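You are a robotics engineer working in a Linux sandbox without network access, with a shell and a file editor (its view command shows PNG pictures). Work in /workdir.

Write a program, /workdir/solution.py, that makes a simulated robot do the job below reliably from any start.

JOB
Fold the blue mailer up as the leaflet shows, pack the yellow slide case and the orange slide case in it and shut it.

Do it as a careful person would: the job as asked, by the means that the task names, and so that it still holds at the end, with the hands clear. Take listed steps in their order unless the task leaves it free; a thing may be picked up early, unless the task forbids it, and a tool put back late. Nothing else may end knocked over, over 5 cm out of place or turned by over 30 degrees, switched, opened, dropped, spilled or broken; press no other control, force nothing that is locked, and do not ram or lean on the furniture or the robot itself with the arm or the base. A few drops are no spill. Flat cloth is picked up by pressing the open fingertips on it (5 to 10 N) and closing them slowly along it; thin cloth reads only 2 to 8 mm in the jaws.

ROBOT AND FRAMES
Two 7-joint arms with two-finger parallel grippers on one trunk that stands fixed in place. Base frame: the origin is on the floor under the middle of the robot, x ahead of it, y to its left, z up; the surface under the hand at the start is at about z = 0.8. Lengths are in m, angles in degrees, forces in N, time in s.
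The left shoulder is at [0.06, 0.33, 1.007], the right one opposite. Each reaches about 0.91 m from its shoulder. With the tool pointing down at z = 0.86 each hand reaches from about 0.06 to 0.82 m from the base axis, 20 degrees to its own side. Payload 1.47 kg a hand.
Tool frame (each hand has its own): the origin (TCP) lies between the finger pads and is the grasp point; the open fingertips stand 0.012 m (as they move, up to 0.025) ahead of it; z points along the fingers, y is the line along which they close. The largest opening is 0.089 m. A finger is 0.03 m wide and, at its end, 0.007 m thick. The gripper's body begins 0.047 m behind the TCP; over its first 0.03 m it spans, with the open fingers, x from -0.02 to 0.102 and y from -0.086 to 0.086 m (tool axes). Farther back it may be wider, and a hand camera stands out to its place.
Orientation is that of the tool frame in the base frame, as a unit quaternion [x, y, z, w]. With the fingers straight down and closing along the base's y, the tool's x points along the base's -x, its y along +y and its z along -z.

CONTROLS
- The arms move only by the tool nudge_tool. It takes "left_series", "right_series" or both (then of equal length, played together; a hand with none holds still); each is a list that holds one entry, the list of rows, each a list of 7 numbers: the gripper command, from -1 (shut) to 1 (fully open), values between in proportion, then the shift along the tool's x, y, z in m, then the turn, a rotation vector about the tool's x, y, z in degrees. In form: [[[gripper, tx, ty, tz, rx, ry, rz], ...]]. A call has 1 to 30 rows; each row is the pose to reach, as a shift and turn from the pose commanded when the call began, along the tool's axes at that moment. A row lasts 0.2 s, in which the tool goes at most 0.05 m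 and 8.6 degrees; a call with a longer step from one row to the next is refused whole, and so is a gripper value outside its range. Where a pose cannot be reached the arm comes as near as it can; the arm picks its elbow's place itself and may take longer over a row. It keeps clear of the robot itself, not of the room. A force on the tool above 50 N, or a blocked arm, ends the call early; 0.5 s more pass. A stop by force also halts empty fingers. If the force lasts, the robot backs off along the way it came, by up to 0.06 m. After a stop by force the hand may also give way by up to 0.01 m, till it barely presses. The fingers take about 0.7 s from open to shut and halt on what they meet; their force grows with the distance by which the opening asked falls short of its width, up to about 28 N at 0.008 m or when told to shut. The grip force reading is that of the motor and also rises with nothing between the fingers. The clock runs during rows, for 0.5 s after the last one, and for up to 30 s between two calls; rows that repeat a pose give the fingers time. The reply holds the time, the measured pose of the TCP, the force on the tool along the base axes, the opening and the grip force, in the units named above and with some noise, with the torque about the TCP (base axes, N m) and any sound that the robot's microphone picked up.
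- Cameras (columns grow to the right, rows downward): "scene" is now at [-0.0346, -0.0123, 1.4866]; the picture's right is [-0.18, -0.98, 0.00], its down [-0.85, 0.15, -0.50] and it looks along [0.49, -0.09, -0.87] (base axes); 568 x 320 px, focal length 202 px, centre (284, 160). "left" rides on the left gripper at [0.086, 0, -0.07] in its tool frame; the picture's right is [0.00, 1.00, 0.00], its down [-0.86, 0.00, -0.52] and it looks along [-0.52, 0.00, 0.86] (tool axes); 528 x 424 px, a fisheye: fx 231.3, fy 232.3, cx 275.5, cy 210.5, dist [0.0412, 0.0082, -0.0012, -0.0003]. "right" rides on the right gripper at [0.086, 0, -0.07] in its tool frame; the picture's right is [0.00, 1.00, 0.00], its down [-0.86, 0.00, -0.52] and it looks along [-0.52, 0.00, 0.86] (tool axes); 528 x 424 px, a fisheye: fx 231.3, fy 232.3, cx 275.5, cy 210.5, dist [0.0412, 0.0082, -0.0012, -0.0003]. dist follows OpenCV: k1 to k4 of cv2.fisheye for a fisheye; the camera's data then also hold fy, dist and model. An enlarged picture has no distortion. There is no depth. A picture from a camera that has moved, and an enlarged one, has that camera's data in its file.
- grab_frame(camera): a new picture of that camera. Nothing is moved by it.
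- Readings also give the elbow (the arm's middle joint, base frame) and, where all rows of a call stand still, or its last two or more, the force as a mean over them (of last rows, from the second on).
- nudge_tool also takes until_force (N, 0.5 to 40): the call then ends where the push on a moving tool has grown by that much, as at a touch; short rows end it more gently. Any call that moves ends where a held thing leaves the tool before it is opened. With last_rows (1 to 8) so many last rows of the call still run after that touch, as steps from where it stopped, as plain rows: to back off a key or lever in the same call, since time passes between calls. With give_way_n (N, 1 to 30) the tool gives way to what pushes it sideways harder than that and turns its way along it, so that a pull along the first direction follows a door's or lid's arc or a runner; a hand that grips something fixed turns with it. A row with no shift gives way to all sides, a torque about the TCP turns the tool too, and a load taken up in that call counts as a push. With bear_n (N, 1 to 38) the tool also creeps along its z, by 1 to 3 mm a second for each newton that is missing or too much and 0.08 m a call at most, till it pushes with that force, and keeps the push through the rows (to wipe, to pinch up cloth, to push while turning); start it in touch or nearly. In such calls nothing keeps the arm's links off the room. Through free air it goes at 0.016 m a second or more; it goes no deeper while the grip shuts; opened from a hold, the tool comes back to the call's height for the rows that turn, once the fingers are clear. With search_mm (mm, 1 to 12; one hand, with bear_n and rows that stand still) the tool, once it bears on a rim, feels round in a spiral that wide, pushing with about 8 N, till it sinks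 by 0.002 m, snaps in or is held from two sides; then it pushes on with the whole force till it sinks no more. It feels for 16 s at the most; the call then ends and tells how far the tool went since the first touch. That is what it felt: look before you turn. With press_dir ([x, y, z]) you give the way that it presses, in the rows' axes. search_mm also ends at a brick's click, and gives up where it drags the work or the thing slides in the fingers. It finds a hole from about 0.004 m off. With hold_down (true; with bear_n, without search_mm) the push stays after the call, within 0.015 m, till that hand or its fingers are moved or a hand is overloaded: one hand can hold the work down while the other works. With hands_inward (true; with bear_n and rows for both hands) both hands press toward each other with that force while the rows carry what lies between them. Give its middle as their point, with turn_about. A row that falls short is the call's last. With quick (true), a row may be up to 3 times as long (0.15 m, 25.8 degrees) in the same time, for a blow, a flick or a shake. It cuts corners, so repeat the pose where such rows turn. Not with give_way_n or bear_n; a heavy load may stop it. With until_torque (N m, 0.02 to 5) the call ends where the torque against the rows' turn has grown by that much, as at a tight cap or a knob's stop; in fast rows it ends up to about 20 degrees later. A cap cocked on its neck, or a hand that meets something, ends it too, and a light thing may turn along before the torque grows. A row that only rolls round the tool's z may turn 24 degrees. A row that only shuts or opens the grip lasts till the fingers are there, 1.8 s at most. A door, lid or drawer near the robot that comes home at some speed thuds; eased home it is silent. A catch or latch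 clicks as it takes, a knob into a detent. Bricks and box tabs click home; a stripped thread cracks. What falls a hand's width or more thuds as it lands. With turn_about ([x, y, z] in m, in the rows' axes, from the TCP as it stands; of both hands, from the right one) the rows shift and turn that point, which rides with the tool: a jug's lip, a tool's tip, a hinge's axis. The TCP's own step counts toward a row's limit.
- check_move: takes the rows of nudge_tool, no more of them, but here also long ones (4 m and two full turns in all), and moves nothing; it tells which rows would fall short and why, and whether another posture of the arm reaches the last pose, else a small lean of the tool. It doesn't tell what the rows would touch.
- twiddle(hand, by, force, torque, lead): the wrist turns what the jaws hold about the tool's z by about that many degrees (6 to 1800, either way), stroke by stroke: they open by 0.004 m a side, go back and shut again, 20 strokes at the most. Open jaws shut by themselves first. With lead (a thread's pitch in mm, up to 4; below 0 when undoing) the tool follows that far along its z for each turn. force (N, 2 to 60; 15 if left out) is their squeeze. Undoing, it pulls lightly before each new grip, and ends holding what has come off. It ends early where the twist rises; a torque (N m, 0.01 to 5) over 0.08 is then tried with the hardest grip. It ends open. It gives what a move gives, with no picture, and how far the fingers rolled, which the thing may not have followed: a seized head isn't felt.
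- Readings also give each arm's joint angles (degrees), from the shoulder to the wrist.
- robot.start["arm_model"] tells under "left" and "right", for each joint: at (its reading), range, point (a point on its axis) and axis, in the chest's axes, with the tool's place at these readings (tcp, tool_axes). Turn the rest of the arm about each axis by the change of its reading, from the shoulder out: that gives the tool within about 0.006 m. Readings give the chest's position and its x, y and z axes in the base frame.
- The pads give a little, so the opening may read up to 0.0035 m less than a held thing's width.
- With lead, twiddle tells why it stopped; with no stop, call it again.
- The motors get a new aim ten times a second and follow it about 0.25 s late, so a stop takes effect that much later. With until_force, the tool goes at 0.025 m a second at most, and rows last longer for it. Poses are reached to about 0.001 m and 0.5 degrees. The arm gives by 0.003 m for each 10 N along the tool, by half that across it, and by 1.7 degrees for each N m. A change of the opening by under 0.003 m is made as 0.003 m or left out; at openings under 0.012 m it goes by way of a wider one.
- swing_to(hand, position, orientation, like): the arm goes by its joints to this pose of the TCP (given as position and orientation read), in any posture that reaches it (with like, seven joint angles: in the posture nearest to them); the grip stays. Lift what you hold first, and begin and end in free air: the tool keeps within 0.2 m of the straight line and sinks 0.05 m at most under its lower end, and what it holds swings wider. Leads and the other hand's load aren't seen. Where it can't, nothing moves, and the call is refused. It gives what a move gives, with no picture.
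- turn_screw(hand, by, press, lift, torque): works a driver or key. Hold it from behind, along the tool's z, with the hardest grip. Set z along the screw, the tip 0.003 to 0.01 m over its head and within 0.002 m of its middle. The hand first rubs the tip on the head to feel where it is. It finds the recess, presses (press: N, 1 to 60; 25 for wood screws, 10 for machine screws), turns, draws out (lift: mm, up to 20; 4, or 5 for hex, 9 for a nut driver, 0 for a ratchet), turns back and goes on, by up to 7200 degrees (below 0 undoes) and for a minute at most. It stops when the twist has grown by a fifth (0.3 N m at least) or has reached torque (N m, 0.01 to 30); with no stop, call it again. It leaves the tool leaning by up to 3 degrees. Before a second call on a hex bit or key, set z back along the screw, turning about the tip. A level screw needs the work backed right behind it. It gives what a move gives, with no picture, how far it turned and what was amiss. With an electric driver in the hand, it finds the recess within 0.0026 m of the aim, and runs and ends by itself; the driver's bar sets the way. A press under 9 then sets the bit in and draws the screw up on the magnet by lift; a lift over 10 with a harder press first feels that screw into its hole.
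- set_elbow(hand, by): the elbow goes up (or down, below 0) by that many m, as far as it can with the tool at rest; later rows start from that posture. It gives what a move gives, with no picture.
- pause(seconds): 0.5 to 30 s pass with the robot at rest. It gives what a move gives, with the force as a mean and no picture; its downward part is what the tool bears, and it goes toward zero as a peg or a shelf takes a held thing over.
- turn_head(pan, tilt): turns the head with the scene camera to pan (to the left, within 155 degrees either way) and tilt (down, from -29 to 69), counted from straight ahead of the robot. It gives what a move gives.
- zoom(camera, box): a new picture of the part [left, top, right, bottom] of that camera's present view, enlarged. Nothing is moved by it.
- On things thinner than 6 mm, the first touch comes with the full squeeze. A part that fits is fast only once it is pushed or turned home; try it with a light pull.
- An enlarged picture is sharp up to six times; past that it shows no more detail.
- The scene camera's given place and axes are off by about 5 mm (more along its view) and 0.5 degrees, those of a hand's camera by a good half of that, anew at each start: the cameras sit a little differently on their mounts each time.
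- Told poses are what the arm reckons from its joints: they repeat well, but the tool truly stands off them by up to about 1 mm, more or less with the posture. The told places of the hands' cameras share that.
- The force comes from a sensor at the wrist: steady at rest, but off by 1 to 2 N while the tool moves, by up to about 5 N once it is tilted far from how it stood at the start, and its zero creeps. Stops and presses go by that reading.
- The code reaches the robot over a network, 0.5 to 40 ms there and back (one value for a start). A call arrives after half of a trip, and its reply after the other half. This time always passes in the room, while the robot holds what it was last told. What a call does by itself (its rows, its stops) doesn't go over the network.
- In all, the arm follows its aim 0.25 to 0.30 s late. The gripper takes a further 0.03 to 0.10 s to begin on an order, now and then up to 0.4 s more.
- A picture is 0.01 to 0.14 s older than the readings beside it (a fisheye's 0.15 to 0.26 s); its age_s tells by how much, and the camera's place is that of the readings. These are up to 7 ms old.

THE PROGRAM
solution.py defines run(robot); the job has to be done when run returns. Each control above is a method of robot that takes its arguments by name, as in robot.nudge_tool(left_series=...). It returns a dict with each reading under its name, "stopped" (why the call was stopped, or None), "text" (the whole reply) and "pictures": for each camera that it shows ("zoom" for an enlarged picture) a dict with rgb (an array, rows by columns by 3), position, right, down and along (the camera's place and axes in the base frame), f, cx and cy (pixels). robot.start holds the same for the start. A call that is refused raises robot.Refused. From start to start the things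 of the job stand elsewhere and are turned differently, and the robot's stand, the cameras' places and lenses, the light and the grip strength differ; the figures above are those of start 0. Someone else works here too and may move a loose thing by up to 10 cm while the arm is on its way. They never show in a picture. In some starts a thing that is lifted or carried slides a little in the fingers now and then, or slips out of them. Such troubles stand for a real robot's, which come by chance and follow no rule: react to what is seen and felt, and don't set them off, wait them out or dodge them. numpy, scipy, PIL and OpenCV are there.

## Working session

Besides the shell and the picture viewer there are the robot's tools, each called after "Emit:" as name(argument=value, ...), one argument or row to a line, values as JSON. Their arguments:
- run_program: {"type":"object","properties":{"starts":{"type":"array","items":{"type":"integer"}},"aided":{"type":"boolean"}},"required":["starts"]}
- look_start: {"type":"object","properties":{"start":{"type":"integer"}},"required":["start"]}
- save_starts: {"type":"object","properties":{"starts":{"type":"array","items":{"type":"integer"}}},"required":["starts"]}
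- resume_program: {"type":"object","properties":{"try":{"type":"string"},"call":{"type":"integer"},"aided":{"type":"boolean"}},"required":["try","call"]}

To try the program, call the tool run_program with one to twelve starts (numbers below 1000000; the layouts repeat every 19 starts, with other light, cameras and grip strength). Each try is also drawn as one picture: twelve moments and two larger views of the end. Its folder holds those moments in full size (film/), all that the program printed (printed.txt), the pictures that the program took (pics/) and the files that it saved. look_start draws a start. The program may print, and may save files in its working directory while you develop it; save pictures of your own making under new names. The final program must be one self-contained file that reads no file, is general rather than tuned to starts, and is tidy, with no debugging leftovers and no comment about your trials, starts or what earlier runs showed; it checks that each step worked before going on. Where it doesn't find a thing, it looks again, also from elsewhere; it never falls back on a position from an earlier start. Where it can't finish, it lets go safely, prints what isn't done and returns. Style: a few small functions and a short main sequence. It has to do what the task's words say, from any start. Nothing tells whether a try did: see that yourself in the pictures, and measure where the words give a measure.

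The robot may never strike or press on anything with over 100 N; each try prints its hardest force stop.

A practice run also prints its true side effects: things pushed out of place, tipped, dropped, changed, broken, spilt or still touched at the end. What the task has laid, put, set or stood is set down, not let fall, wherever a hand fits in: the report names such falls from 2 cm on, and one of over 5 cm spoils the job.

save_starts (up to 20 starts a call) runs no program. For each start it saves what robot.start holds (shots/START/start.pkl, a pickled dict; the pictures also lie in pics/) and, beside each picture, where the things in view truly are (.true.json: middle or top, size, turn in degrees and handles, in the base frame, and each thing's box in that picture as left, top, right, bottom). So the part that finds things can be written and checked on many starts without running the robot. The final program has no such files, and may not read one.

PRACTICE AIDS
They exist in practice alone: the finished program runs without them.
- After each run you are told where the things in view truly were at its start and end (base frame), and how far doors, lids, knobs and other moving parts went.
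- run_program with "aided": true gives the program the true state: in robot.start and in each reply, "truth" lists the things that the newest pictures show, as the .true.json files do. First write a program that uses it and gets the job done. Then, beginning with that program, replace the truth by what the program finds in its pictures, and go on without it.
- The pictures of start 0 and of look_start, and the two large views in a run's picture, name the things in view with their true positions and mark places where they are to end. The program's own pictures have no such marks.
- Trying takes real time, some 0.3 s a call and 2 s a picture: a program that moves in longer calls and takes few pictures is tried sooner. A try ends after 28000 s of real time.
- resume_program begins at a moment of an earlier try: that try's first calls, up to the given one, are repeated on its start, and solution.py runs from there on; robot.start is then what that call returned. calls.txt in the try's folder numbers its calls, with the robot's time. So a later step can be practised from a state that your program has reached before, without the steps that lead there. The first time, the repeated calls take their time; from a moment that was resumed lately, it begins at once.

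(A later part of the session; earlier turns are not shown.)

Emit:
run_program(
  starts=[292,293,294,295,296,297,298,299,300,301,302,303],
)

```text
start 292: the program ran to its end; ended at 711 s after 388 calls; force stops 0; side effects: none; picture: runs/079_start292/film.png
truly, at the start (base frame, m): blue mailer middle [0.33, 0.068, 0.816], turned 0.0 degrees; yellow slide case middle [0.25, -0.197, 0.824], turned -95.0 degrees; blue mailer inside top [0.33, 0.07, 0.818], turned 0.0 degrees; orange slide case middle [0.366, -0.238, 0.824], turned -99.0 degrees; blue mailer right side middle [0.429, 0.068, 0.816], turned to 0.0 degrees (shut 90.0, open 0.0); blue mailer back wall middle [0.33, 0.168, 0.816], turned to -0.0 degrees (shut 90.0, open 0.0); blue mailer right back ear middle [0.429, 0.167, 0.816], turned to 0.0 degrees (shut 90.0, open 0.0); packing board middle [0.33, 0.095, 0.807], turned -90.0 degrees; mailer leaflet middle [0.58, 0.095, 0.933], turned -90.0 degrees; blue mailer front wall middle [0.33, -0.031, 0.816], turned to -0.0 degrees (shut 90.0, open 0.0); blue mailer left side middle [0.231, 0.068, 0.816], turned to 0.0 degrees (shut 90.0, open 0.0); blue mailer right front ear middle [0.429, -0.033, 0.816], turned to -0.0 degrees (shut 90.0, open 0.0); blue mailer left back ear middle [0.231, 0.167, 0.816], turned to 0.0 degrees (shut 90.0, open 0.0); blue mailer lid middle [0.33, 0.262, 0.816], turned to 0.0 degrees (shut 90.0, open 0.0); blue mailer right lid wing middle [0.419, 0.265, 0.816], turned to 0.0 degrees (shut 90.0, open 0.0); blue mailer inner wall middle [0.33, -0.082, 0.816], turned to 0.0 degrees (shut 90.0, open 0.0)
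truly, at the end (base frame, m): blue mailer middle [0.361, 0.063, 0.816], turned -3.0 degrees; blue mailer inside top [0.361, 0.065, 0.818], turned -3.0 degrees; blue mailer wall top middle [0.356, -0.011, 0.862], turned to 82.8 degrees (shut 90.0, open 0.0); blue mailer front wall middle [0.356, -0.014, 0.839], turned to 89.4 degrees (shut 90.0, open 0.0); blue mailer lid flap middle [0.357, -0.003, 0.841], turned to 87.2 degrees (shut 90.0, open 0.0); blue mailer inner wall middle [0.357, -0.007, 0.84], turned to 96.2 degrees (shut 90.0, open 0.0); blue mailer lid middle [0.361, 0.069, 0.86], turned to 92.6 degrees (shut 90.0, open 0.0); blue mailer back wall middle [0.365, 0.14, 0.839], turned to 88.2 degrees (shut 90.0, open 0.0); blue mailer left back ear middle [0.314, 0.139, 0.839], turned to 89.4 degrees (shut 90.0, open 0.0); blue mailer right back ear middle [0.416, 0.133, 0.839], turned to 89.4 degrees (shut 90.0, open 0.0); blue mailer right lid wing middle [0.429, 0.063, 0.844], turned to 102.1 degrees (shut 90.0, open 0.0); blue mailer left lid wing middle [0.292, 0.071, 0.844], turned to 101.9 degrees (shut 90.0, open 0.0); blue mailer right side middle [0.437, 0.058, 0.839], turned to 89.2 degrees (shut 90.0, open 0.0); blue mailer left side middle [0.284, 0.067, 0.839], turned to 89.2 degrees (shut 90.0, open 0.0); packing board middle [0.33, 0.095, 0.807], turned -90.0 degrees; mailer leaflet middle [0.58, 0.095, 0.933], turned -90.0 degrees
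truly, parts that move: blue mailer right side turns from 90 (shut) to 0 (open) degrees: 0 at the start, 0 to 141.1 on the way, 89.2 at the end; blue mailer back wall turns from 90 (shut) to 0 (open) degrees: -0 at the start, -0.1 to 90.5 on the way, 88.2 at the end; blue mailer right back ear turns from 90 (shut) to 0 (open) degrees: 0 at the start, -13.9 to 149.5 on the way, 89.4 at the end; blue mailer front wall turns from 90 (shut) to 0 (open) degrees: -0 at the start, -0.1 to 90.7 on the way, 89.4 at the end; blue mailer left side turns from 90 (shut) to 0 (open) degrees: 0 at the start, 0 to 142.6 on the way, 89.2 at the end; blue mailer right front ear turns from 90 (shut) to 0 (open) degrees: -0 at the start, -13.9 to 148.5 on the way, 89.6 at the end; blue mailer left back ear turns from 90 (shut) to 0 (open) degrees: 0 at the start, -18.6 to 146.2 on the way, 89.4 at the end; blue mailer lid turns from 90 (shut) to 0 (open) degrees: 0 at the start, -0.2 to 92.6 on the way, 92.6 at the end

start 293: the program ran to its end; ended at 719 s after 392 calls; force stops 0; side effects: none; picture: runs/079_start293/film.png
truly, at the start (base frame, m): blue mailer middle [0.38, 0.118, 0.816], turned 0.0 degrees; yellow slide case middle [0.333, -0.092, 0.824], turned -1.0 degrees; blue mailer inside top [0.38, 0.12, 0.818], turned 0.0 degrees; orange slide case middle [0.446, -0.172, 0.824], turned -172.0 degrees; blue mailer back wall middle [0.38, 0.218, 0.816], turned to -0.0 degrees (shut 90.0, open 0.0); blue mailer right back ear middle [0.479, 0.217, 0.816], turned to 0.0 degrees (shut 90.0, open 0.0); packing board middle [0.38, 0.145, 0.807], turned -90.0 degrees; blue mailer right side middle [0.479, 0.118, 0.816], turned to 0.0 degrees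 (shut 90.0, open 0.0); blue mailer lid middle [0.38, 0.312, 0.816], turned to 0.0 degrees (shut 90.0, open 0.0); blue mailer right lid wing middle [0.469, 0.315, 0.816], turned to 0.0 degrees (shut 90.0, open 0.0); mailer leaflet middle [0.63, 0.145, 0.933], turned -90.0 degrees; blue mailer left back ear middle [0.281, 0.217, 0.816], turned to 0.0 degrees (shut 90.0, open 0.0); blue mailer left side middle [0.281, 0.118, 0.816], turned to 0.0 degrees (shut 90.0, open 0.0); blue mailer left lid wing middle [0.291, 0.315, 0.816], turned to 0.0 degrees (shut 90.0, open 0.0); blue mailer front wall middle [0.38, 0.019, 0.816], turned to -0.0 degrees (shut 90.0, open 0.0); blue mailer right front ear middle [0.479, 0.017, 0.816], turned to -0.0 degrees (shut 90.0, open 0.0)
truly, at the end (base frame, m): blue mailer middle [0.381, 0.133, 0.816], turned -2.0 degrees; blue mailer inside top [0.381, 0.134, 0.818], turned -2.0 degrees; blue mailer wall top middle [0.379, 0.059, 0.862], turned to 80.3 degrees (shut 90.0, open 0.0); blue mailer front wall middle [0.379, 0.056, 0.839], turned to 89.4 degrees (shut 90.0, open 0.0); blue mailer inner wall middle [0.379, 0.063, 0.84], turned to 98.6 degrees (shut 90.0, open 0.0); blue mailer lid flap middle [0.379, 0.067, 0.841], turned to 87.1 degrees (shut 90.0, open 0.0); blue mailer lid middle [0.381, 0.139, 0.86], turned to 92.7 degrees (shut 90.0, open 0.0); blue mailer back wall middle [0.383, 0.21, 0.839], turned to 88.3 degrees (shut 90.0, open 0.0); blue mailer left back ear middle [0.332, 0.208, 0.839], turned to 89.4 degrees (shut 90.0, open 0.0); blue mailer right back ear middle [0.435, 0.205, 0.839], turned to 89.4 degrees (shut 90.0, open 0.0); blue mailer left lid wing middle [0.313, 0.138, 0.843], turned to 102.0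 degrees (shut 90.0, open 0.0); blue mailer right lid wing middle [0.45, 0.134, 0.843], turned to 102.2 degrees (shut 90.0, open 0.0); blue mailer left side middle [0.304, 0.135, 0.839], turned to 89.3 degrees (shut 90.0, open 0.0); blue mailer right side middle [0.458, 0.131, 0.839], turned to 89.3 degrees (shut 90.0, open 0.0); packing board middle [0.38, 0.145, 0.807], turned -90.0 degrees; mailer leaflet middle [0.63, 0.145, 0.933], turned -90.0 degrees
truly, parts that move: blue mailer back wall turns from 90 (shut) to 0 (open) degrees: -0 at the start, -0.1 to 90.6 on the way, 88.3 at the end; blue mailer right back ear turns from 90 (shut) to 0 (open) degrees: 0 at the start, -25.2 to 148.1 on the way, 89.4 at the end; blue mailer right side turns from 90 (shut) to 0 (open) degrees: 0 at the start, 0 to 145.1 on the way, 89.3 at the end; blue mailer lid turns from 90 (shut) to 0 (open) degrees: 0 at the start, -0.1 to 92.7 on the way, 92.7 at the end; blue mailer right lid wing turns from 90 (shut) to 0 (open) degrees: 0 at the start, 0 to 172 on the way, 102.2 at the end; blue mailer left back ear turns from 90 (shut) to 0 (open) degrees: 0 at the start, -27.9 to 150.6 on the way, 89.4 at the end; blue mailer left side turns from 90 (shut) to 0 (open) degrees: 0 at the start, 0 to 146.6 on the way, 89.3 at the end; blue mailer left lid wing turns from 90 (shut) to 0 (open) degrees: 0 at the start, 0 to 172 on the way, 102 at the end

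start 294: the program ran to its end; ended at 781 s after 430 calls; force stops 0; side effects: none; picture: runs/079_start294/film.png
truly, at the start (base frame, m): blue mailer middle [0.38, 0.168, 0.816], turned 0.0 degrees; yellow slide case middle [0.313, -0.122, 0.824], turned 83.0 degrees; blue mailer inside top [0.38, 0.17, 0.818], turned 0.0 degrees; orange slide case middle [0.436, -0.152, 0.822], turned -19.0 degrees; blue mailer left side middle [0.281, 0.168, 0.816], turned to 0.0 degrees (shut 90.0, open 0.0); packing board middle [0.38, 0.195, 0.807], turned -90.0 degrees; blue mailer inner wall middle [0.38, 0.018, 0.816], turned to 0.0 degrees (shut 90.0, open 0.0); blue mailer front wall middle [0.38, 0.069, 0.816], turned to -0.0 degrees (shut 90.0, open 0.0); blue mailer back wall middle [0.38, 0.268, 0.816], turned to -0.0 degrees (shut 90.0, open 0.0); blue mailer wall top middle [0.38, 0.043, 0.816], turned to 0.0 degrees (shut 90.0, open 0.0); blue mailer left front ear middle [0.281, 0.067, 0.816], turned to -0.0 degrees (shut 90.0, open 0.0); blue mailer left back ear middle [0.281, 0.267, 0.816], turned to 0.0 degrees (shut 90.0, open 0.0); blue mailer right side middle [0.479, 0.168, 0.816], turned to 0.0 degrees (shut 90.0, open 0.0); blue mailer right front ear middle [0.479, 0.067, 0.816], turned to -0.0 degrees (shut 90.0, open 0.0); blue mailer right back ear middle [0.479, 0.267, 0.816], turned to 0.0 degrees (shut 90.0, open 0.0); blue mailer lid middle [0.38, 0.362, 0.816], turned to 0.0 degrees (shut 90.0, open 0.0)
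truly, at the end (base frame, m): blue mailer middle [0.386, 0.164, 0.816], turned -4.0 degrees; blue mailer inside top [0.386, 0.166, 0.818], turned -4.0 degrees; blue mailer wall top middle [0.381, 0.091, 0.862], turned to 83.9 degrees (shut 90.0, open 0.0); blue mailer front wall middle [0.381, 0.087, 0.839], turned to 89.4 degrees (shut 90.0, open 0.0); blue mailer inner wall middle [0.381, 0.095, 0.84], turned to 95.1 degrees (shut 90.0, open 0.0); blue mailer lid flap middle [0.381, 0.099, 0.838], turned to 85.0 degrees (shut 90.0, open 0.0); blue mailer lid middle [0.387, 0.171, 0.859], turned to 94.6 degrees (shut 90.0, open 0.0); blue mailer back wall middle [0.392, 0.242, 0.839], turned to 87.4 degrees (shut 90.0, open 0.0); blue mailer left back ear middle [0.34, 0.241, 0.839], turned to 89.4 degrees (shut 90.0, open 0.0); blue mailer right back ear middle [0.442, 0.234, 0.839], turned to 89.4 degrees (shut 90.0, open 0.0); blue mailer right lid wing middle [0.455, 0.164, 0.842], turned to 101.8 degrees (shut 90.0, open 0.0); blue mailer left lid wing middle [0.318, 0.174, 0.842], turned to 102.8 degrees (shut 90.0, open 0.0); blue mailer right side middle [0.462, 0.159, 0.839], turned to 90.1 degrees (shut 90.0, open 0.0); blue mailer left side middle [0.31, 0.17, 0.839], turned to 89.9 degrees (shut 90.0, open 0.0); packing board middle [0.38, 0.195, 0.807], turned -90.0 degrees; mailer leaflet middle [0.63, 0.195, 0.933], turned -90.0 degrees
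truly, parts that move: blue mailer left side turns from 90 (shut) to 0 (open) degrees: 0 at the start, 0 to 149.3 on the way, 89.9 at the end; blue mailer inner wall turns from 90 (shut) to 0 (open) degrees: 0 at the start, 0 to 110.4 on the way, 95.1 at the end; blue mailer front wall turns from 90 (shut) to 0 (open) degrees: -0 at the start, -0 to 90.6 on the way, 89.4 at the end; blue mailer back wall turns from 90 (shut) to 0 (open) degrees: -0 at the start, -0.1 to 90.6 on the way, 87.4 at the end; blue mailer wall top turns from 90 (shut) to 0 (open) degrees: 0 at the start, 0 to 98.2 on the way, 83.9 at the end; blue mailer left front ear turns from 90 (shut) to 0 (open) degrees: -0 at the start, -40.1 to 149.8 on the way, 89.6 at the end; blue mailer left back ear turns from 90 (shut) to 0 (open) degrees: 0 at the start, -40.1 to 148.5 on the way, 89.4 at the end; blue mailer right side turns from 90 (shut) to 0 (open) degrees: 0 at the start, 0 to 143.6 on the way, 90.1 at the end

start 295: the program ran to its end; ended at 677 s after 362 calls; force stops 0; side effects: none; picture: runs/079_start295/film.png
truly, at the start (base frame, m): blue mailer middle [0.372, 0.156, 0.816], turned 1.0 degrees; yellow slide case middle [0.327, -0.12, 0.824], turned 78.0 degrees; blue mailer inside top [0.372, 0.158, 0.818], turned 1.0 degrees; orange slide case middle [0.444, -0.101, 0.824], turned 1.0 degrees; blue mailer inner wall middle [0.375, 0.006, 0.816], turned to 0.0 degrees (shut 90.0, open 0.0); blue mailer wall top middle [0.374, 0.031, 0.816], turned to 0.0 degrees (shut 90.0, open 0.0); blue mailer front wall middle [0.374, 0.057, 0.816], turned to -0.0 degrees (shut 90.0, open 0.0); blue mailer right front ear middle [0.473, 0.056, 0.816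], turned to -0.0 degrees (shut 90.0, open 0.0); blue mailer left front ear middle [0.275, 0.053, 0.816], turned to -0.0 degrees (shut 90.0, open 0.0); blue mailer back wall middle [0.371, 0.256, 0.816], turned to -0.0 degrees (shut 90.0, open 0.0); blue mailer left side middle [0.273, 0.155, 0.816], turned to 0.0 degrees (shut 90.0, open 0.0); packing board middle [0.372, 0.183, 0.807], turned -89.0 degrees; blue mailer left back ear middle [0.272, 0.253, 0.816], turned to 0.0 degrees (shut 90.0, open 0.0); blue mailer right side middle [0.471, 0.158, 0.816], turned to 0.0 degrees (shut 90.0, open 0.0); blue mailer right back ear middle [0.469, 0.257, 0.816], turned to 0.0 degrees (shut 90.0, open 0.0); blue mailer lid middle [0.369, 0.35, 0.816], turned to 0.0 degrees (shut 90.0, open 0.0)
truly, at the end (base frame, m): blue mailer middle [0.373, 0.154, 0.816], turned 0.0 degrees; blue mailer inside top [0.373, 0.155, 0.818], turned 0.0 degrees; blue mailer wall top middle [0.373, 0.08, 0.862], turned to 81.1 degrees (shut 90.0, open 0.0); blue mailer lid flap middle [0.373, 0.088, 0.843], turned to 86.6 degrees (shut 90.0, open 0.0); blue mailer front wall middle [0.373, 0.077, 0.839], turned to 89.4 degrees (shut 90.0, open 0.0); blue mailer inner wall middle [0.373, 0.084, 0.84], turned to 97.9 degrees (shut 90.0, open 0.0); blue mailer lid middle [0.373, 0.161, 0.861], turned to 93.0 degrees (shut 90.0, open 0.0); blue mailer back wall middle [0.373, 0.231, 0.839], turned to 87.3 degrees (shut 90.0, open 0.0); blue mailer left back ear middle [0.321, 0.227, 0.839], turned to 89.3 degrees (shut 90.0, open 0.0); blue mailer right back ear middle [0.424, 0.227, 0.839], turned to 89.3 degrees (shut 90.0, open 0.0); blue mailer left lid wing middle [0.304, 0.158, 0.844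], turned to 100.6 degrees (shut 90.0, open 0.0); blue mailer right lid wing middle [0.441, 0.158, 0.844], turned to 101.9 degrees (shut 90.0, open 0.0); blue mailer left side middle [0.296, 0.154, 0.839], turned to 89.2 degrees (shut 90.0, open 0.0); blue mailer right side middle [0.45, 0.154, 0.839], turned to 89.2 degrees (shut 90.0, open 0.0); packing board middle [0.372, 0.183, 0.807], turned -89.0 degrees; mailer leaflet middle [0.63, 0.195, 0.933], turned -90.0 degrees
truly, parts that move: blue mailer inner wall turns from 90 (shut) to 0 (open) degrees: 0 at the start, 0 to 110.9 on the way, 97.9 at the end; blue mailer wall top turns from 90 (shut) to 0 (open) degrees: 0 at the start, -0.1 to 98.5 on the way, 81.1 at the end; blue mailer front wall turns from 90 (shut) to 0 (open) degrees: -0 at the start, -0 to 90.7 on the way, 89.4 at the end; blue mailer right front ear turns from 90 (shut) to 0 (open) degrees: -0 at the start, -23.5 to 145.9 on the way, 89.6 at the end; blue mailer left front ear turns from 90 (shut) to 0 (open) degrees: -0 at the start, -18.4 to 148.3 on the way, 89.6 at the end; blue mailer back wall turns from 90 (shut) to 0 (open) degrees: -0 at the start, -0.1 to 90.6 on the way, 87.3 at the end; blue mailer left side turns from 90 (shut) to 0 (open) degrees: 0 at the start, 0 to 142.5 on the way, 89.2 at the end; blue mailer left back ear turns from 90 (shut) to 0 (open) degrees: 0 at the start, -18.4 to 148.7 on the way, 89.3 at the end

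start 296: the program ran to its end; ended at 672 s after 383 calls; force stops 0; side effects: none; picture: runs/079_start296/film.png
truly, at the start (base frame, m): blue mailer middle [0.326, 0.126, 0.816], turned 0.0 degrees; yellow slide case middle [0.258, -0.133, 0.824], turned 0.0 degrees; blue mailer inside top [0.326, 0.127, 0.818], turned 0.0 degrees; orange slide case middle [0.387, -0.173, 0.824], turned -47.0 degrees; blue mailer inner wall middle [0.326, -0.025, 0.816], turned to 0.0 degrees (shut 90.0, open 0.0); booklet middle [0.55, -0.31, 0.803], turned -97.0 degrees; booklet middle [0.55, -0.31, 0.801], turned -86.0 degrees; blue mailer right front ear middle [0.425, 0.024, 0.816], turned to -0.0 degrees (shut 90.0, open 0.0); blue mailer wall top middle [0.326, 0.001, 0.816], turned to 0.0 degrees (shut 90.0, open 0.0); blue mailer back wall middle [0.326, 0.225, 0.816], turned to -0.0 degrees (shut 90.0, open 0.0); packing board middle [0.326, 0.152, 0.807], turned -90.0 degrees; blue mailer right side middle [0.425, 0.126, 0.816], turned to 0.0 degrees (shut 90.0, open 0.0); blue mailer right back ear middle [0.425, 0.224, 0.816], turned to 0.0 degrees (shut 90.0, open 0.0); mailer leaflet middle [0.58, 0.145, 0.933], turned -90.0 degrees; blue mailer front wall middle [0.326, 0.026, 0.816], turned to -0.0 degrees (shut 90.0, open 0.0); blue mailer left side middle [0.227, 0.126, 0.816], turned to 0.0 degrees (shut 90.0, open 0.0)
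truly, at the end (base frame, m): blue mailer middle [0.362, 0.12, 0.816], turned 0.0 degrees; blue mailer inside top [0.362, 0.122, 0.818], turned 0.0 degrees; blue mailer wall top middle [0.362, 0.046, 0.862], turned to 84.7 degrees (shut 90.0, open 0.0); blue mailer front wall middle [0.362, 0.043, 0.839], turned to 89.4 degrees (shut 90.0, open 0.0); blue mailer lid flap middle [0.362, 0.055, 0.84], turned to 85.6 degrees (shut 90.0, open 0.0); blue mailer lid middle [0.362, 0.127, 0.86], turned to 94.0 degrees (shut 90.0, open 0.0); blue mailer back wall middle [0.363, 0.198, 0.839], turned to 87.3 degrees (shut 90.0, open 0.0); blue mailer left back ear middle [0.312, 0.194, 0.839], turned to 89.4 degrees (shut 90.0, open 0.0); blue mailer right back ear middle [0.414, 0.193, 0.839], turned to 89.4 degrees (shut 90.0, open 0.0); blue mailer right lid wing middle [0.431, 0.124, 0.843], turned to 101.6 degrees (shut 90.0, open 0.0); blue mailer left lid wing middle [0.294, 0.125, 0.843], turned to 102.1 degrees (shut 90.0, open 0.0); blue mailer right side middle [0.439, 0.119, 0.839], turned to 89.4 degrees (shut 90.0, open 0.0); blue mailer left side middle [0.286, 0.121, 0.839], turned to 89.4 degrees (shut 90.0, open 0.0); packing board middle [0.326, 0.153, 0.807], turned -90.0 degrees; mailer leaflet middle [0.58, 0.145, 0.933], turned -90.0 degrees; loan card middle [0.53, 0.55, 0.801], turned -180.0 degrees
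truly, parts that move: blue mailer inner wall turns from 90 (shut) to 0 (open) degrees: 0 at the start, 0 to 111.2 on the way, 94.3 at the end; blue mailer right front ear turns from 90 (shut) to 0 (open) degrees: -0 at the start, -20.4 to 146.8 on the way, 89.6 at the end; blue mailer wall top turns from 90 (shut) to 0 (open) degrees: 0 at the start, 0 to 98.2 on the way, 84.7 at the end; blue mailer back wall turns from 90 (shut) to 0 (open) degrees: -0 at the start, -0.1 to 90.6 on the way, 87.3 at the end; blue mailer right side turns from 90 (shut) to 0 (open) degrees: 0 at the start, 0 to 143.3 on the way, 89.4 at the end; blue mailer right back ear turns from 90 (shut) to 0 (open) degrees: 0 at the start, -20.4 to 147.2 on the way, 89.4 at the end; blue mailer front wall turns from 90 (shut) to 0 (open) degrees: -0 at the start, -0.1 to 90.6 on the way, 89.4 at the end; blue mailer left side turns from 90 (shut) to 0 (open) degrees: 0 at the start, 0 to 146.3 on the way, 89.4 at the end

start 297: the program ran to its end; ended at 670 s after 365 calls; force stops 0; side effects: none; picture: runs/079_start297/film.png
truly, at the start (base frame, m): blue mailer middle [0.38, 0.168, 0.816], turned 0.0 degrees; yellow slide case middle [0.312, -0.09, 0.824], turned 0.0 degrees; blue mailer inside top [0.38, 0.17, 0.818], turned 0.0 degrees; orange slide case middle [0.442, -0.124, 0.824], turned -166.0 degrees; blue mailer back wall middle [0.38, 0.268, 0.816], turned to -0.0 degrees (shut 90.0, open 0.0); blue mailer lid middle [0.38, 0.362, 0.816], turned to 0.0 degrees (shut 90.0, open 0.0); blue mailer right back ear middle [0.479, 0.267, 0.816], turned to 0.0 degrees (shut 90.0, open 0.0); blue mailer right lid wing middle [0.469, 0.364, 0.816],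 turned to 0.0 degrees (shut 90.0, open 0.0); blue mailer left back ear middle [0.281, 0.267, 0.816], turned to 0.0 degrees (shut 90.0, open 0.0); packing board middle [0.38, 0.195, 0.807], turned -90.0 degrees; blue mailer left lid wing middle [0.291, 0.364, 0.816], turned to 0.0 degrees (shut 90.0, open 0.0); blue mailer right side middle [0.479, 0.168, 0.816], turned to 0.0 degrees (shut 90.0, open 0.0); mailer leaflet middle [0.63, 0.195, 0.933], turned -90.0 degrees; blue mailer lid flap middle [0.38, 0.451, 0.816], turned to 0.0 degrees (shut 90.0, open 0.0); blue mailer inner wall middle [0.38, 0.018, 0.816], turned to 0.0 degrees (shut 90.0, open 0.0); blue mailer left side middle [0.281, 0.168, 0.816], turned to 0.0 degrees (shut 90.0, open 0.0)
truly, at the end (base frame, m): blue mailer middle [0.381, 0.166, 0.816], turned -1.0 degrees; blue mailer inside top [0.381, 0.168, 0.818], turned -1.0 degrees; blue mailer wall top middle [0.38, 0.093, 0.862], turned to 80.9 degrees (shut 90.0, open 0.0); blue mailer front wall middle [0.38, 0.089, 0.839], turned to 89.4 degrees (shut 90.0, open 0.0); blue mailer inner wall middle [0.38, 0.097, 0.84], turned to 98.1 degrees (shut 90.0, open 0.0); blue mailer lid flap middle [0.38, 0.1, 0.838], turned to 87.2 degrees (shut 90.0, open 0.0); blue mailer lid middle [0.381, 0.172, 0.859], turned to 92.8 degrees (shut 90.0, open 0.0); blue mailer back wall middle [0.382, 0.243, 0.839], turned to 89.2 degrees (shut 90.0, open 0.0); blue mailer left back ear middle [0.331, 0.241, 0.839], turned to 89.5 degrees (shut 90.0, open 0.0); blue mailer right back ear middle [0.434, 0.239, 0.839], turned to 89.5 degrees (shut 90.0, open 0.0); blue mailer left lid wing middle [0.313, 0.171, 0.842], turned to 101.9 degrees (shut 90.0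, open 0.0); blue mailer right lid wing middle [0.449, 0.168, 0.842], turned to 102.4 degrees (shut 90.0, open 0.0); blue mailer left side middle [0.304, 0.168, 0.839], turned to 89.4 degrees (shut 90.0, open 0.0); blue mailer right side middle [0.458, 0.165, 0.839], turned to 89.4 degrees (shut 90.0, open 0.0); packing board middle [0.38, 0.195, 0.807], turned -90.0 degrees; mailer leaflet middle [0.63, 0.195, 0.933], turned -90.0 degrees
truly, parts that move: blue mailer back wall turns from 90 (shut) to 0 (open) degrees: -0 at the start, -0.1 to 90.6 on the way, 89.2 at the end; blue mailer lid turns from 90 (shut) to 0 (open) degrees: 0 at the start, 0 to 92.8 on the way, 92.8 at the end; blue mailer right back ear turns from 90 (shut) to 0 (open) degrees: 0 at the start, -26.7 to 145.2 on the way, 89.5 at the end; blue mailer right lid wing turns from 90 (shut) to 0 (open) degrees: 0 at the start, 0 to 172 on the way, 102.4 at the end; blue mailer left back ear turns from 90 (shut) to 0 (open) degrees: 0 at the start, -23.2 to 149.5 on the way, 89.5 at the end; blue mailer left lid wing turns from 90 (shut) to 0 (open) degrees: 0 at the start, 0 to 172 on the way, 101.9 at the end; blue mailer right side turns from 90 (shut) to 0 (open) degrees: 0 at the start, 0 to 145.6 on the way, 89.4 at the end; blue mailer lid flap turns from 90 (shut) to 0 (open) degrees: 0 at the start, 0 to 96.8 on the way, 87.2 at the end

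start 298: the program ran to its end; ended at 732 s after 405 calls; force stops 0; side effects: none; picture: runs/079_start298/film.png
truly, at the start (base frame, m): blue mailer middle [0.43, 0.068, 0.816], turned 0.0 degrees; yellow slide case middle [0.362, -0.19, 0.824], turned 0.0 degrees; blue mailer inside top [0.43, 0.07, 0.818], turned 0.0 degrees; orange slide case middle [0.459, -0.2, 0.824], turned -95.0 degrees; blue mailer left back ear middle [0.331, 0.167, 0.816], turned to 0.0 degrees (shut 90.0, open 0.0); blue mailer left side middle [0.331, 0.068, 0.816], turned to 0.0 degrees (shut 90.0, open 0.0); blue mailer back wall middle [0.43, 0.168, 0.816], turned to -0.0 degrees (shut 90.0, open 0.0); packing board middle [0.43, 0.095, 0.807], turned -90.0 degrees; blue mailer left lid wing middle [0.341, 0.265, 0.816], turned to 0.0 degrees (shut 90.0, open 0.0); blue mailer lid middle [0.43, 0.262, 0.816], turned to 0.0 degrees (shut 90.0, open 0.0); blue mailer left front ear middle [0.331, -0.033, 0.816], turned to -0.0 degrees (shut 90.0, open 0.0); blue mailer front wall middle [0.43, -0.031, 0.816], turned to -0.0 degrees (shut 90.0, open 0.0); blue mailer right back ear middle [0.529, 0.167, 0.816], turned to 0.0 degrees (shut 90.0, open 0.0); blue mailer right side middle [0.529, 0.069, 0.816], turned to 0.0 degrees (shut 90.0, open 0.0); blue mailer wall top middle [0.43, -0.057, 0.816], turned to 0.0 degrees (shut 90.0, open 0.0); blue mailer inner wall middle [0.43, -0.082, 0.816], turned to 0.0 degrees (shut 90.0, open 0.0)
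truly, at the end (base frame, m): blue mailer middle [0.428, 0.064, 0.816], turned 0.0 degrees; blue mailer inside top [0.428, 0.066, 0.818], turned 0.0 degrees; blue mailer wall top middle [0.428, -0.009, 0.862], turned to 83.8 degrees (shut 90.0, open 0.0); blue mailer front wall middle [0.428, -0.013, 0.839], turned to 89.4 degrees (shut 90.0, open 0.0); blue mailer inner wall middle [0.428, -0.006, 0.84], turned to 95.3 degrees (shut 90.0, open 0.0); blue mailer lid flap middle [0.428, -0.001, 0.84], turned to 85.6 degrees (shut 90.0, open 0.0); blue mailer lid middle [0.428, 0.071, 0.86], turned to 94.1 degrees (shut 90.0, open 0.0); blue mailer back wall middle [0.428, 0.142, 0.839], turned to 87.3 degrees (shut 90.0, open 0.0); blue mailer left back ear middle [0.377, 0.138, 0.839], turned to 89.4 degrees (shut 90.0, open 0.0); blue mailer right back ear middle [0.48, 0.138, 0.839], turned to 89.4 degrees (shut 90.0, open 0.0); blue mailer left lid wing middle [0.36, 0.069, 0.843], turned to 101.6 degrees (shut 90.0, open 0.0); blue mailer right lid wing middle [0.497, 0.069, 0.843], turned to 101.7 degrees (shut 90.0, open 0.0); blue mailer left side middle [0.352, 0.064, 0.839], turned to 90.4 degrees (shut 90.0, open 0.0); blue mailer right side middle [0.505, 0.064, 0.839], turned to 89.6 degrees (shut 90.0, open 0.0); packing board middle [0.43, 0.095, 0.807], turned -90.0 degrees; mailer leaflet middle [0.68, 0.095, 0.933], turned -90.0 degrees
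truly, parts that move: blue mailer left back ear turns from 90 (shut) to 0 (open) degrees: 0 at the start, -24 to 148 on the way, 89.4 at the end; blue mailer left side turns from 90 (shut) to 0 (open) degrees: 0 at the start, 0 to 144.7 on the way, 90.4 at the end; blue mailer back wall turns from 90 (shut) to 0 (open) degrees: -0 at the start, -0.1 to 90.6 on the way, 87.3 at the end; blue mailer left lid wing turns from 90 (shut) to 0 (open) degrees: 0 at the start, 0 to 172 on the way, 101.6 at the end; blue mailer lid turns from 90 (shut) to 0 (open) degrees: 0 at the start, 0 to 94.1 on the way, 94.1 at the end; blue mailer left front ear turns from 90 (shut) to 0 (open) degrees: -0 at the start, -24 to 149.1 on the way, 89.6 at the end; blue mailer front wall turns from 90 (shut) to 0 (open) degrees: -0 at the start, -0 to 90.7 on the way, 89.4 at the end; blue mailer right back ear turns from 90 (shut) to 0 (open) degrees: 0 at the start, -22.2 to 145.6 on the way, 89.4 at the end

start 299: the program ran to its end; ended at 680 s after 380 calls; force stops 0; side effects: none; picture: runs/079_start299/film.png
truly, at the start (base frame, m): blue mailer middle [0.32, 0.041, 0.816], turned 1.0 degrees; yellow slide case middle [0.251, -0.237, 0.824], turned 68.0 degrees; blue mailer inside top [0.32, 0.043, 0.818], turned 1.0 degrees; orange slide case middle [0.391, -0.217, 0.824], turned 1.0 degrees; blue mailer right side middle [0.419, 0.042, 0.816], turned to 0.0 degrees (shut 90.0, open 0.0); mailer leaflet middle [0.58, 0.095, 0.933], turned -90.0 degrees; blue mailer right back ear middle [0.418, 0.141, 0.816], turned to 0.0 degrees (shut 90.0, open 0.0); blue mailer back wall middle [0.319, 0.14, 0.816], turned to -0.0 degrees (shut 90.0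, open 0.0); packing board middle [0.32, 0.068, 0.807], turned -89.0 degrees; blue mailer right front ear middle [0.42, -0.06, 0.816], turned to -0.0 degrees (shut 90.0, open 0.0); blue mailer front wall middle [0.321, -0.058, 0.816], turned to -0.0 degrees (shut 90.0, open 0.0); blue mailer right lid wing middle [0.407, 0.238, 0.816], turned to 0.0 degrees (shut 90.0, open 0.0); blue mailer left side middle [0.221, 0.04, 0.816], turned to 0.0 degrees (shut 90.0, open 0.0); blue mailer wall top middle [0.322, -0.084, 0.816], turned to 0.0 degrees (shut 90.0, open 0.0); blue mailer lid middle [0.318, 0.234, 0.816], turned to 0.0 degrees (shut 90.0, open 0.0); blue mailer left back ear middle [0.22, 0.139, 0.816], turned to 0.0 degrees (shut 90.0, open 0.0)
truly, at the end (base frame, m): blue mailer middle [0.362, 0.034, 0.816], turned -2.0 degrees; blue mailer inside top [0.362, 0.036, 0.818], turned -2.0 degrees; blue mailer wall top middle [0.36, -0.039, 0.862], turned to 84.3 degrees (shut 90.0, open 0.0); blue mailer front wall middle [0.36, -0.043, 0.839], turned to 89.4 degrees (shut 90.0, open 0.0); blue mailer inner wall middle [0.36, -0.036, 0.84], turned to 94.8 degrees (shut 90.0, open 0.0); blue mailer lid flap middle [0.36, -0.031, 0.84], turned to 85.6 degrees (shut 90.0, open 0.0); blue mailer lid middle [0.362, 0.041, 0.86], turned to 94.0 degrees (shut 90.0, open 0.0); blue mailer back wall middle [0.364, 0.112, 0.839], turned to 87.3 degrees (shut 90.0, open 0.0); blue mailer left back ear middle [0.313, 0.109, 0.839], turned to 89.4 degrees (shut 90.0, open 0.0); blue mailer right back ear middle [0.415, 0.106, 0.839], turned to 89.4 degrees (shut 90.0, open 0.0); blue mailer left lid wing middle [0.294, 0.041, 0.843], turned to 101.6 degrees (shut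 90.0, open 0.0); blue mailer right lid wing middle [0.431, 0.037, 0.843], turned to 101.9 degrees (shut 90.0, open 0.0); blue mailer left side middle [0.285, 0.036, 0.839], turned to 89.4 degrees (shut 90.0, open 0.0); blue mailer right side middle [0.439, 0.032, 0.839], turned to 89.4 degrees (shut 90.0, open 0.0); packing board middle [0.32, 0.068, 0.807], turned -89.0 degrees; mailer leaflet middle [0.58, 0.095, 0.933], turned -90.0 degrees
truly, parts that move: blue mailer right side turns from 90 (shut) to 0 (open) degrees: 0 at the start, 0 to 143.5 on the way, 89.4 at the end; blue mailer right back ear turns from 90 (shut) to 0 (open) degrees: 0 at the start, -21.1 to 146 on the way, 89.4 at the end; blue mailer back wall turns from 90 (shut) to 0 (open) degrees: -0 at the start, -0.1 to 90.5 on the way, 87.3 at the end; blue mailer right front ear turns from 90 (shut) to 0 (open) degrees: -0 at the start, -21.1 to 147.2 on the way, 89.6 at the end; blue mailer front wall turns from 90 (shut) to 0 (open) degrees: -0 at the start, -0 to 90.7 on the way, 89.4 at the end; blue mailer right lid wing turns from 90 (shut) to 0 (open) degrees: 0 at the start, 0 to 172 on the way, 101.9 at the end; blue mailer left side turns from 90 (shut) to 0 (open) degrees: 0 at the start, 0 to 144.3 on the way, 89.4 at the end; blue mailer wall top turns from 90 (shut) to 0 (open) degrees: 0 at the start, 0 to 98.3 on the way, 84.3 at the end

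start 300: the program ran to its end; ended at 726 s after 407 calls; force stops 0; side effects: none; picture: runs/079_start300/film.png
truly, at the start (base frame, m): blue mailer middle [0.33, 0.118, 0.816], turned 0.0 degrees; yellow slide case middle [0.275, -0.132, 0.824], turned 164.0 degrees; blue mailer inside top [0.33, 0.12, 0.818], turned 0.0 degrees; orange slide case middle [0.398, -0.14, 0.824], turned 0.0 degrees; blue mailer back wall middle [0.33, 0.218, 0.816], turned to -0.0 degrees (shut 90.0, open 0.0); packing board middle [0.33, 0.145, 0.807], turned -90.0 degrees; blue mailer right back ear middle [0.429, 0.217, 0.816], turned to 0.0 degrees (shut 90.0, open 0.0); blue mailer right side middle [0.429, 0.118, 0.816], turned to 0.0 degrees (shut 90.0, open 0.0); blue mailer left back ear middle [0.231, 0.217, 0.816], turned to 0.0 degrees (shut 90.0, open 0.0); blue mailer left side middle [0.231, 0.118, 0.816], turned to 0.0 degrees (shut 90.0, open 0.0); blue mailer lid middle [0.33, 0.312, 0.816], turned to 0.0 degrees (shut 90.0, open 0.0); mailer leaflet middle [0.595, 0.146, 0.933], turned -90.0 degrees; blue mailer inner wall middle [0.33, -0.032, 0.816], turned to 0.0 degrees (shut 90.0, open 0.0); blue mailer front wall middle [0.33, 0.019, 0.816], turned to -0.0 degrees (shut 90.0, open 0.0); blue mailer right lid wing middle [0.419, 0.315, 0.816], turned to 0.0 degrees (shut 90.0, open 0.0); blue mailer wall top middle [0.33, -0.007, 0.816], turned to 0.0 degrees (shut 90.0, open 0.0)
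truly, at the end (base frame, m): blue mailer middle [0.361, 0.113, 0.816], turned -2.0 degrees; blue mailer inside top [0.362, 0.115, 0.818], turned -2.0 degrees; blue mailer wall top middle [0.358, 0.04, 0.862], turned to 80.9 degrees (shut 90.0, open 0.0); blue mailer front wall middle [0.358, 0.037, 0.839], turned to 89.4 degrees (shut 90.0, open 0.0); blue mailer inner wall middle [0.358, 0.044, 0.84], turned to 98.1 degrees (shut 90.0, open 0.0); blue mailer lid flap middle [0.359, 0.048, 0.84], turned to 87.6 degrees (shut 90.0, open 0.0); blue mailer lid middle [0.362, 0.119, 0.86], turned to 92.4 degrees (shut 90.0, open 0.0); blue mailer back wall middle [0.365, 0.19, 0.839], turned to 88.9 degrees (shut 90.0, open 0.0); blue mailer left back ear middle [0.313, 0.189, 0.839], turned to 89.5 degrees (shut 90.0, open 0.0); blue mailer right back ear middle [0.416, 0.185, 0.839], turned to 89.5 degrees (shut 90.0, open 0.0); blue mailer left lid wing middle [0.293, 0.12, 0.843], turned to 102.0 degrees (shut 90.0, open 0.0); blue mailer right lid wing middle [0.43, 0.114, 0.843], turned to 101.7 degrees (shut 90.0, open 0.0); blue mailer left side middle [0.285, 0.117, 0.839], turned to 89.3 degrees (shut 90.0, open 0.0); blue mailer right side middle [0.438, 0.11, 0.839], turned to 89.3 degrees (shut 90.0, open 0.0); packing board middle [0.33, 0.145, 0.807], turned -90.0 degrees; mailer leaflet middle [0.595, 0.146, 0.933], turned -90.0 degrees
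truly, parts that move: blue mailer back wall turns from 90 (shut) to 0 (open) degrees: -0 at the start, -0.1 to 90.6 on the way, 88.9 at the end; blue mailer right back ear turns from 90 (shut) to 0 (open) degrees: 0 at the start, -17.6 to 150.6 on the way, 89.5 at the end; blue mailer right side turns from 90 (shut) to 0 (open) degrees: 0 at the start, 0 to 142.3 on the way, 89.3 at the end; blue mailer left back ear turns from 90 (shut) to 0 (open) degrees: 0 at the start, -21 to 145 on the way, 89.5 at the end; blue mailer left side turns from 90 (shut) to 0 (open) degrees: 0 at the start, 0 to 143.5 on the way, 89.3 at the end; blue mailer lid turns from 90 (shut) to 0 (open) degrees: 0 at the start, 0 to 92.4 on the way, 92.4 at the end; blue mailer inner wall turns from 90 (shut) to 0 (open) degrees: 0 at the start, 0 to 110 on the way, 98.1 at the end; blue mailer front wall turns from 90 (shut) to 0 (open) degrees: -0 at the start, -0 to 90.7 on the way, 89.4 at the end

start 301: the program ran to its end; ended at 666 s after 364 calls; force stops 0; side effects: none; picture: runs/079_start301/film.png
truly, at the start (base frame, m): blue mailer middle [0.372, 0.158, 0.816], turned -1.0 degrees; yellow slide case middle [0.3, -0.1, 0.824], turned -1.0 degrees; blue mailer inside top [0.372, 0.159, 0.818], turned -1.0 degrees; orange slide case middle [0.436, -0.101, 0.824], turned -1.0 degrees; blue mailer back wall middle [0.373, 0.257, 0.816], turned to -0.0 degrees (shut 90.0, open 0.0); blue mailer right back ear middle [0.472, 0.255, 0.816], turned to 0.0 degrees (shut 90.0, open 0.0); packing board middle [0.372, 0.184, 0.807], turned -91.0 degrees; blue mailer lid middle [0.374, 0.351, 0.816], turned to 0.0 degrees (shut 90.0, open 0.0); blue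 mailer left back ear middle [0.274, 0.258, 0.816], turned to 0.0 degrees (shut 90.0, open 0.0); blue mailer right side middle [0.471, 0.156, 0.816], turned to 0.0 degrees (shut 90.0, open 0.0); blue mailer right lid wing middle [0.463, 0.353, 0.816], turned to 0.0 degrees (shut 90.0, open 0.0); blue mailer inner wall middle [0.37, 0.007, 0.816], turned to 0.0 degrees (shut 90.0, open 0.0); blue mailer left side middle [0.273, 0.159, 0.816], turned to 0.0 degrees (shut 90.0, open 0.0); blue mailer left lid wing middle [0.285, 0.355, 0.816], turned to 0.0 degrees (shut 90.0, open 0.0); blue mailer wall top middle [0.37, 0.033, 0.816], turned to 0.0 degrees (shut 90.0, open 0.0); mailer leaflet middle [0.63, 0.195, 0.933], turned -90.0 degrees
truly, at the end (base frame, m): blue mailer middle [0.372, 0.154, 0.816], turned -2.0 degrees; blue mailer inside top [0.372, 0.156, 0.818], turned -2.0 degrees; blue mailer wall top middle [0.37, 0.081, 0.862], turned to 80.9 degrees (shut 90.0, open 0.0); blue mailer front wall middle [0.37, 0.078, 0.839], turned to 89.4 degrees (shut 90.0, open 0.0); blue mailer inner wall middle [0.37, 0.085, 0.84], turned to 98.0 degrees (shut 90.0, open 0.0); blue mailer lid flap middle [0.37, 0.089, 0.84], turned to 87.2 degrees (shut 90.0, open 0.0); blue mailer lid middle [0.372, 0.161, 0.86], turned to 92.7 degrees (shut 90.0, open 0.0); blue mailer back wall middle [0.374, 0.232, 0.839], turned to 88.6 degrees (shut 90.0, open 0.0); blue mailer left back ear middle [0.323, 0.229, 0.839], turned to 89.4 degrees (shut 90.0, open 0.0); blue mailer right back ear middle [0.425, 0.226, 0.839], turned to 89.4 degrees (shut 90.0, open 0.0); blue mailer left lid wing middle [0.304, 0.16, 0.843], turned to 102.3 degrees (shut 90.0, open 0.0); blue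 mailer right lid wing middle [0.44, 0.156, 0.843], turned to 102.1 degrees (shut 90.0, open 0.0); blue mailer left side middle [0.295, 0.157, 0.839], turned to 89.3 degrees (shut 90.0, open 0.0); blue mailer right side middle [0.449, 0.152, 0.839], turned to 89.3 degrees (shut 90.0, open 0.0); packing board middle [0.372, 0.185, 0.807], turned -91.0 degrees; mailer leaflet middle [0.63, 0.195, 0.933], turned -90.0 degrees
truly, parts that move: blue mailer back wall turns from 90 (shut) to 0 (open) degrees: -0 at the start, -0.1 to 90.5 on the way, 88.6 at the end; blue mailer right back ear turns from 90 (shut) to 0 (open) degrees: 0 at the start, -21.8 to 148.5 on the way, 89.4 at the end; blue mailer lid turns from 90 (shut) to 0 (open) degrees: 0 at the start, 0 to 92.7 on the way, 92.7 at the end; blue mailer left back ear turns from 90 (shut) to 0 (open) degrees: 0 at the start, -27.9 to 150.6 on the way, 89.4 at the end; blue mailer right side turns from 90 (shut) to 0 (open) degrees: 0 at the start, 0 to 143.8 on the way, 89.3 at the end; blue mailer right lid wing turns from 90 (shut) to 0 (open) degrees: 0 at the start, 0 to 172 on the way, 102.1 at the end; blue mailer inner wall turns from 90 (shut) to 0 (open) degrees: 0 at the start, 0 to 111.6 on the way, 98 at the end; blue mailer left side turns from 90 (shut) to 0 (open) degrees: 0 at the start, 0 to 146.3 on the way, 89.3 at the end

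start 302: the program ran to its end; ended at 690 s after 378 calls; force stops 0; side effects: none; picture: runs/079_start302/film.png
truly, at the start (base frame, m): blue mailer middle [0.319, 0.107, 0.816], turned 0.0 degrees; yellow slide case middle [0.249, -0.151, 0.824], turned 0.0 degrees; blue mailer inside top [0.319, 0.109, 0.818], turned 0.0 degrees; orange slide case middle [0.352, -0.202, 0.824], turned 96.0 degrees; blue mailer inner wall middle [0.318, -0.044, 0.816], turned to 0.0 degrees (shut 90.0, open 0.0); blue mailer right front ear middle [0.417, 0.005, 0.816], turned to -0.0 degrees (shut 90.0, open 0.0); blue mailer wall top middle [0.318, -0.018, 0.816], turned to 0.0 degrees (shut 90.0, open 0.0); booklet middle [0.55, -0.31, 0.803], turned -97.0 degrees; blue mailer back wall middle [0.319, 0.206, 0.816], turned to -0.0 degrees (shut 90.0, open 0.0); booklet middle [0.55, -0.31, 0.801], turned -86.0 degrees; blue mailer right back ear middle [0.418, 0.205, 0.816], turned to 0.0 degrees (shut 90.0, open 0.0); blue mailer right side middle [0.418, 0.107, 0.816], turned to 0.0 degrees (shut 90.0, open 0.0); packing board middle [0.319, 0.134, 0.807], turned -90.0 degrees; mailer leaflet middle [0.58, 0.145, 0.933], turned -90.0 degrees; blue mailer front wall middle [0.318, 0.008, 0.816], turned to -0.0 degrees (shut 90.0, open 0.0); blue mailer lid middle [0.319, 0.3, 0.816], turned to 0.0 degrees (shut 90.0, open 0.0)
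truly, at the end (base frame, m): blue mailer middle [0.361, 0.101, 0.816], turned -1.0 degrees; blue mailer inside top [0.361, 0.103, 0.818], turned -1.0 degrees; blue mailer wall top middle [0.359, 0.028, 0.862], turned to 81.2 degrees (shut 90.0, open 0.0); blue mailer lid flap middle [0.36, 0.036, 0.842], turned to 87.7 degrees (shut 90.0, open 0.0); blue mailer front wall middle [0.359, 0.025, 0.839], turned to 89.4 degrees (shut 90.0, open 0.0); blue mailer inner wall middle [0.36, 0.032, 0.84], turned to 97.8 degrees (shut 90.0, open 0.0); blue mailer lid middle [0.361, 0.108, 0.861], turned to 92.1 degrees (shut 90.0, open 0.0); blue mailer back wall middle [0.363, 0.179, 0.839], turned to 88.4 degrees (shut 90.0, open 0.0); blue mailer left back ear middle [0.312, 0.176, 0.839], turned to 89.4 degrees (shut 90.0, open 0.0); blue mailer right back ear middle [0.414, 0.174, 0.839], turned to 89.4 degrees (shut 90.0, open 0.0); blue mailer left lid wing middle [0.293, 0.107, 0.844], turned to 102.0 degrees (shut 90.0, open 0.0); blue mailer right lid wing middle [0.43, 0.103, 0.844], turned to 102.1 degrees (shut 90.0, open 0.0); blue mailer left side middle [0.284, 0.103, 0.839], turned to 89.1 degrees (shut 90.0, open 0.0); blue mailer right side middle [0.438, 0.1, 0.839], turned to 89.1 degrees (shut 90.0, open 0.0); packing board middle [0.319, 0.134, 0.807], turned -90.0 degrees; mailer leaflet middle [0.58, 0.145, 0.933], turned -90.0 degrees
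truly, parts that move: blue mailer inner wall turns from 90 (shut) to 0 (open) degrees: 0 at the start, 0 to 110.9 on the way, 97.8 at the end; blue mailer right front ear turns from 90 (shut) to 0 (open) degrees: -0 at the start, -24.8 to 146.8 on the way, 89.6 at the end; blue mailer wall top turns from 90 (shut) to 0 (open) degrees: 0 at the start, 0 to 98.5 on the way, 81.2 at the end; blue mailer back wall turns from 90 (shut) to 0 (open) degrees: -0 at the start, -0.1 to 90.6 on the way, 88.4 at the end; blue mailer right back ear turns from 90 (shut) to 0 (open) degrees: 0 at the start, -24.8 to 147.1 on the way, 89.4 at the end; blue mailer right side turns from 90 (shut) to 0 (open) degrees: 0 at the start, 0 to 144.9 on the way, 89.1 at the end; blue mailer front wall turns from 90 (shut) to 0 (open) degrees: -0 at the start, -0 to 90.7 on the way, 89.4 at the end; blue mailer lid turns from 90 (shut) to 0 (open) degrees: 0 at the start, 0 to 92.1 on the way, 92.1 at the end

start 303: the program ran to its end; ended at 673 s after 369 calls; force stops 0; side effects: none; picture: runs/079_start303/film.png
truly, at the start (base frame, m): blue mailer middle [0.48, 0.168, 0.816], turned 0.0 degrees; yellow slide case middle [0.425, -0.156, 0.82], turned -180.0 degrees; blue mailer inside top [0.48, 0.17, 0.818], turned 0.0 degrees; orange slide case middle [0.542, -0.073, 0.824], turned 58.0 degrees; blue mailer left back ear middle [0.381, 0.267, 0.816], turned to 0.0 degrees (shut 90.0, open 0.0); blue mailer left side middle [0.381, 0.168, 0.816], turned to 0.0 degrees (shut 90.0, open 0.0); blue mailer back wall middle [0.48, 0.268, 0.816], turned to -0.0 degrees (shut 90.0, open 0.0); packing board middle [0.48, 0.195, 0.807], turned -90.0 degrees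; blue mailer left lid wing middle [0.391, 0.365, 0.816], turned to 0.0 degrees (shut 90.0, open 0.0); blue mailer lid middle [0.48, 0.362, 0.816], turned to 0.0 degrees (shut 90.0, open 0.0); blue mailer left front ear middle [0.381, 0.067, 0.816], turned to -0.0 degrees (shut 90.0, open 0.0); blue mailer right back ear middle [0.579, 0.267, 0.816], turned to 0.0 degrees (shut 90.0, open 0.0); blue mailer front wall middle [0.48, 0.069, 0.816], turned to -0.0 degrees (shut 90.0, open 0.0); blue mailer right side middle [0.579, 0.169, 0.816], turned to 0.0 degrees (shut 90.0, open 0.0); blue mailer wall top middle [0.48, 0.043, 0.816], turned to 0.0 degrees (shut 90.0, open 0.0); blue mailer right lid wing middle [0.569, 0.365, 0.816], turned to 0.0 degrees (shut 90.0, open 0.0)
truly, at the end (base frame, m): blue mailer middle [0.48, 0.164, 0.816], turned 0.0 degrees; blue mailer inside top [0.48, 0.166, 0.818], turned 0.0 degrees; blue mailer wall top middle [0.479, 0.09, 0.862], turned to 81.1 degrees (shut 90.0, open 0.0); blue mailer front wall middle [0.479, 0.087, 0.839], turned to 89.4 degrees (shut 90.0, open 0.0); blue mailer lid flap middle [0.479, 0.098, 0.842], turned to 88.5 degrees (shut 90.0, open 0.0); blue mailer inner wall middle [0.479, 0.094, 0.84], turned to 97.9 degrees (shut 90.0, open 0.0); blue mailer lid middle [0.48, 0.169, 0.861], turned to 91.5 degrees (shut 90.0, open 0.0); blue mailer back wall middle [0.48, 0.241, 0.839], turned to 89.2 degrees (shut 90.0, open 0.0); blue mailer left back ear middle [0.429, 0.238, 0.839], turned to 89.5 degrees (shut 90.0, open 0.0); blue mailer right back ear middle [0.532, 0.237, 0.839], turned to 89.5 degrees (shut 90.0, open 0.0); blue mailer left lid wing middle [0.411, 0.167, 0.844], turned to 101.8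 degrees (shut 90.0, open 0.0); blue mailer right lid wing middle [0.548, 0.166, 0.844], turned to 101.8 degrees (shut 90.0, open 0.0); blue mailer left side middle [0.403, 0.164, 0.839], turned to 89.1 degrees (shut 90.0, open 0.0); blue mailer right side middle [0.557, 0.163, 0.839], turned to 89.1 degrees (shut 90.0, open 0.0); packing board middle [0.48, 0.195, 0.807], turned -90.0 degrees; mailer leaflet middle [0.738, 0.195, 0.933], turned -90.0 degrees
truly, parts that move: blue mailer left back ear turns from 90 (shut) to 0 (open) degrees: 0 at the start, -25.8 to 150.8 on the way, 89.5 at the end; blue mailer left side turns from 90 (shut) to 0 (open) degrees: 0 at the start, 0 to 145.5 on the way, 89.1 at the end; blue mailer back wall turns from 90 (shut) to 0 (open) degrees: -0 at the start, -0.1 to 90.6 on the way, 89.2 at the end; blue mailer left lid wing turns from 90 (shut) to 0 (open) degrees: 0 at the start, 0 to 172 on the way, 101.8 at the end; blue mailer lid turns from 90 (shut) to 0 (open) degrees: 0 at the start, 0 to 91.5 on the way, 91.5 at the end; blue mailer left front ear turns from 90 (shut) to 0 (open) degrees: -0 at the start, -25.9 to 147.9 on the way, 89.6 at the end; blue mailer right back ear turns from 90 (shut) to 0 (open) degrees: 0 at the start, -24.1 to 146 on the way, 89.5 at the end; blue mailer front wall turns from 90 (shut) to 0 (open) degrees: -0 at the start, -0 to 90.6 on the way, 89.4 at the end
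```

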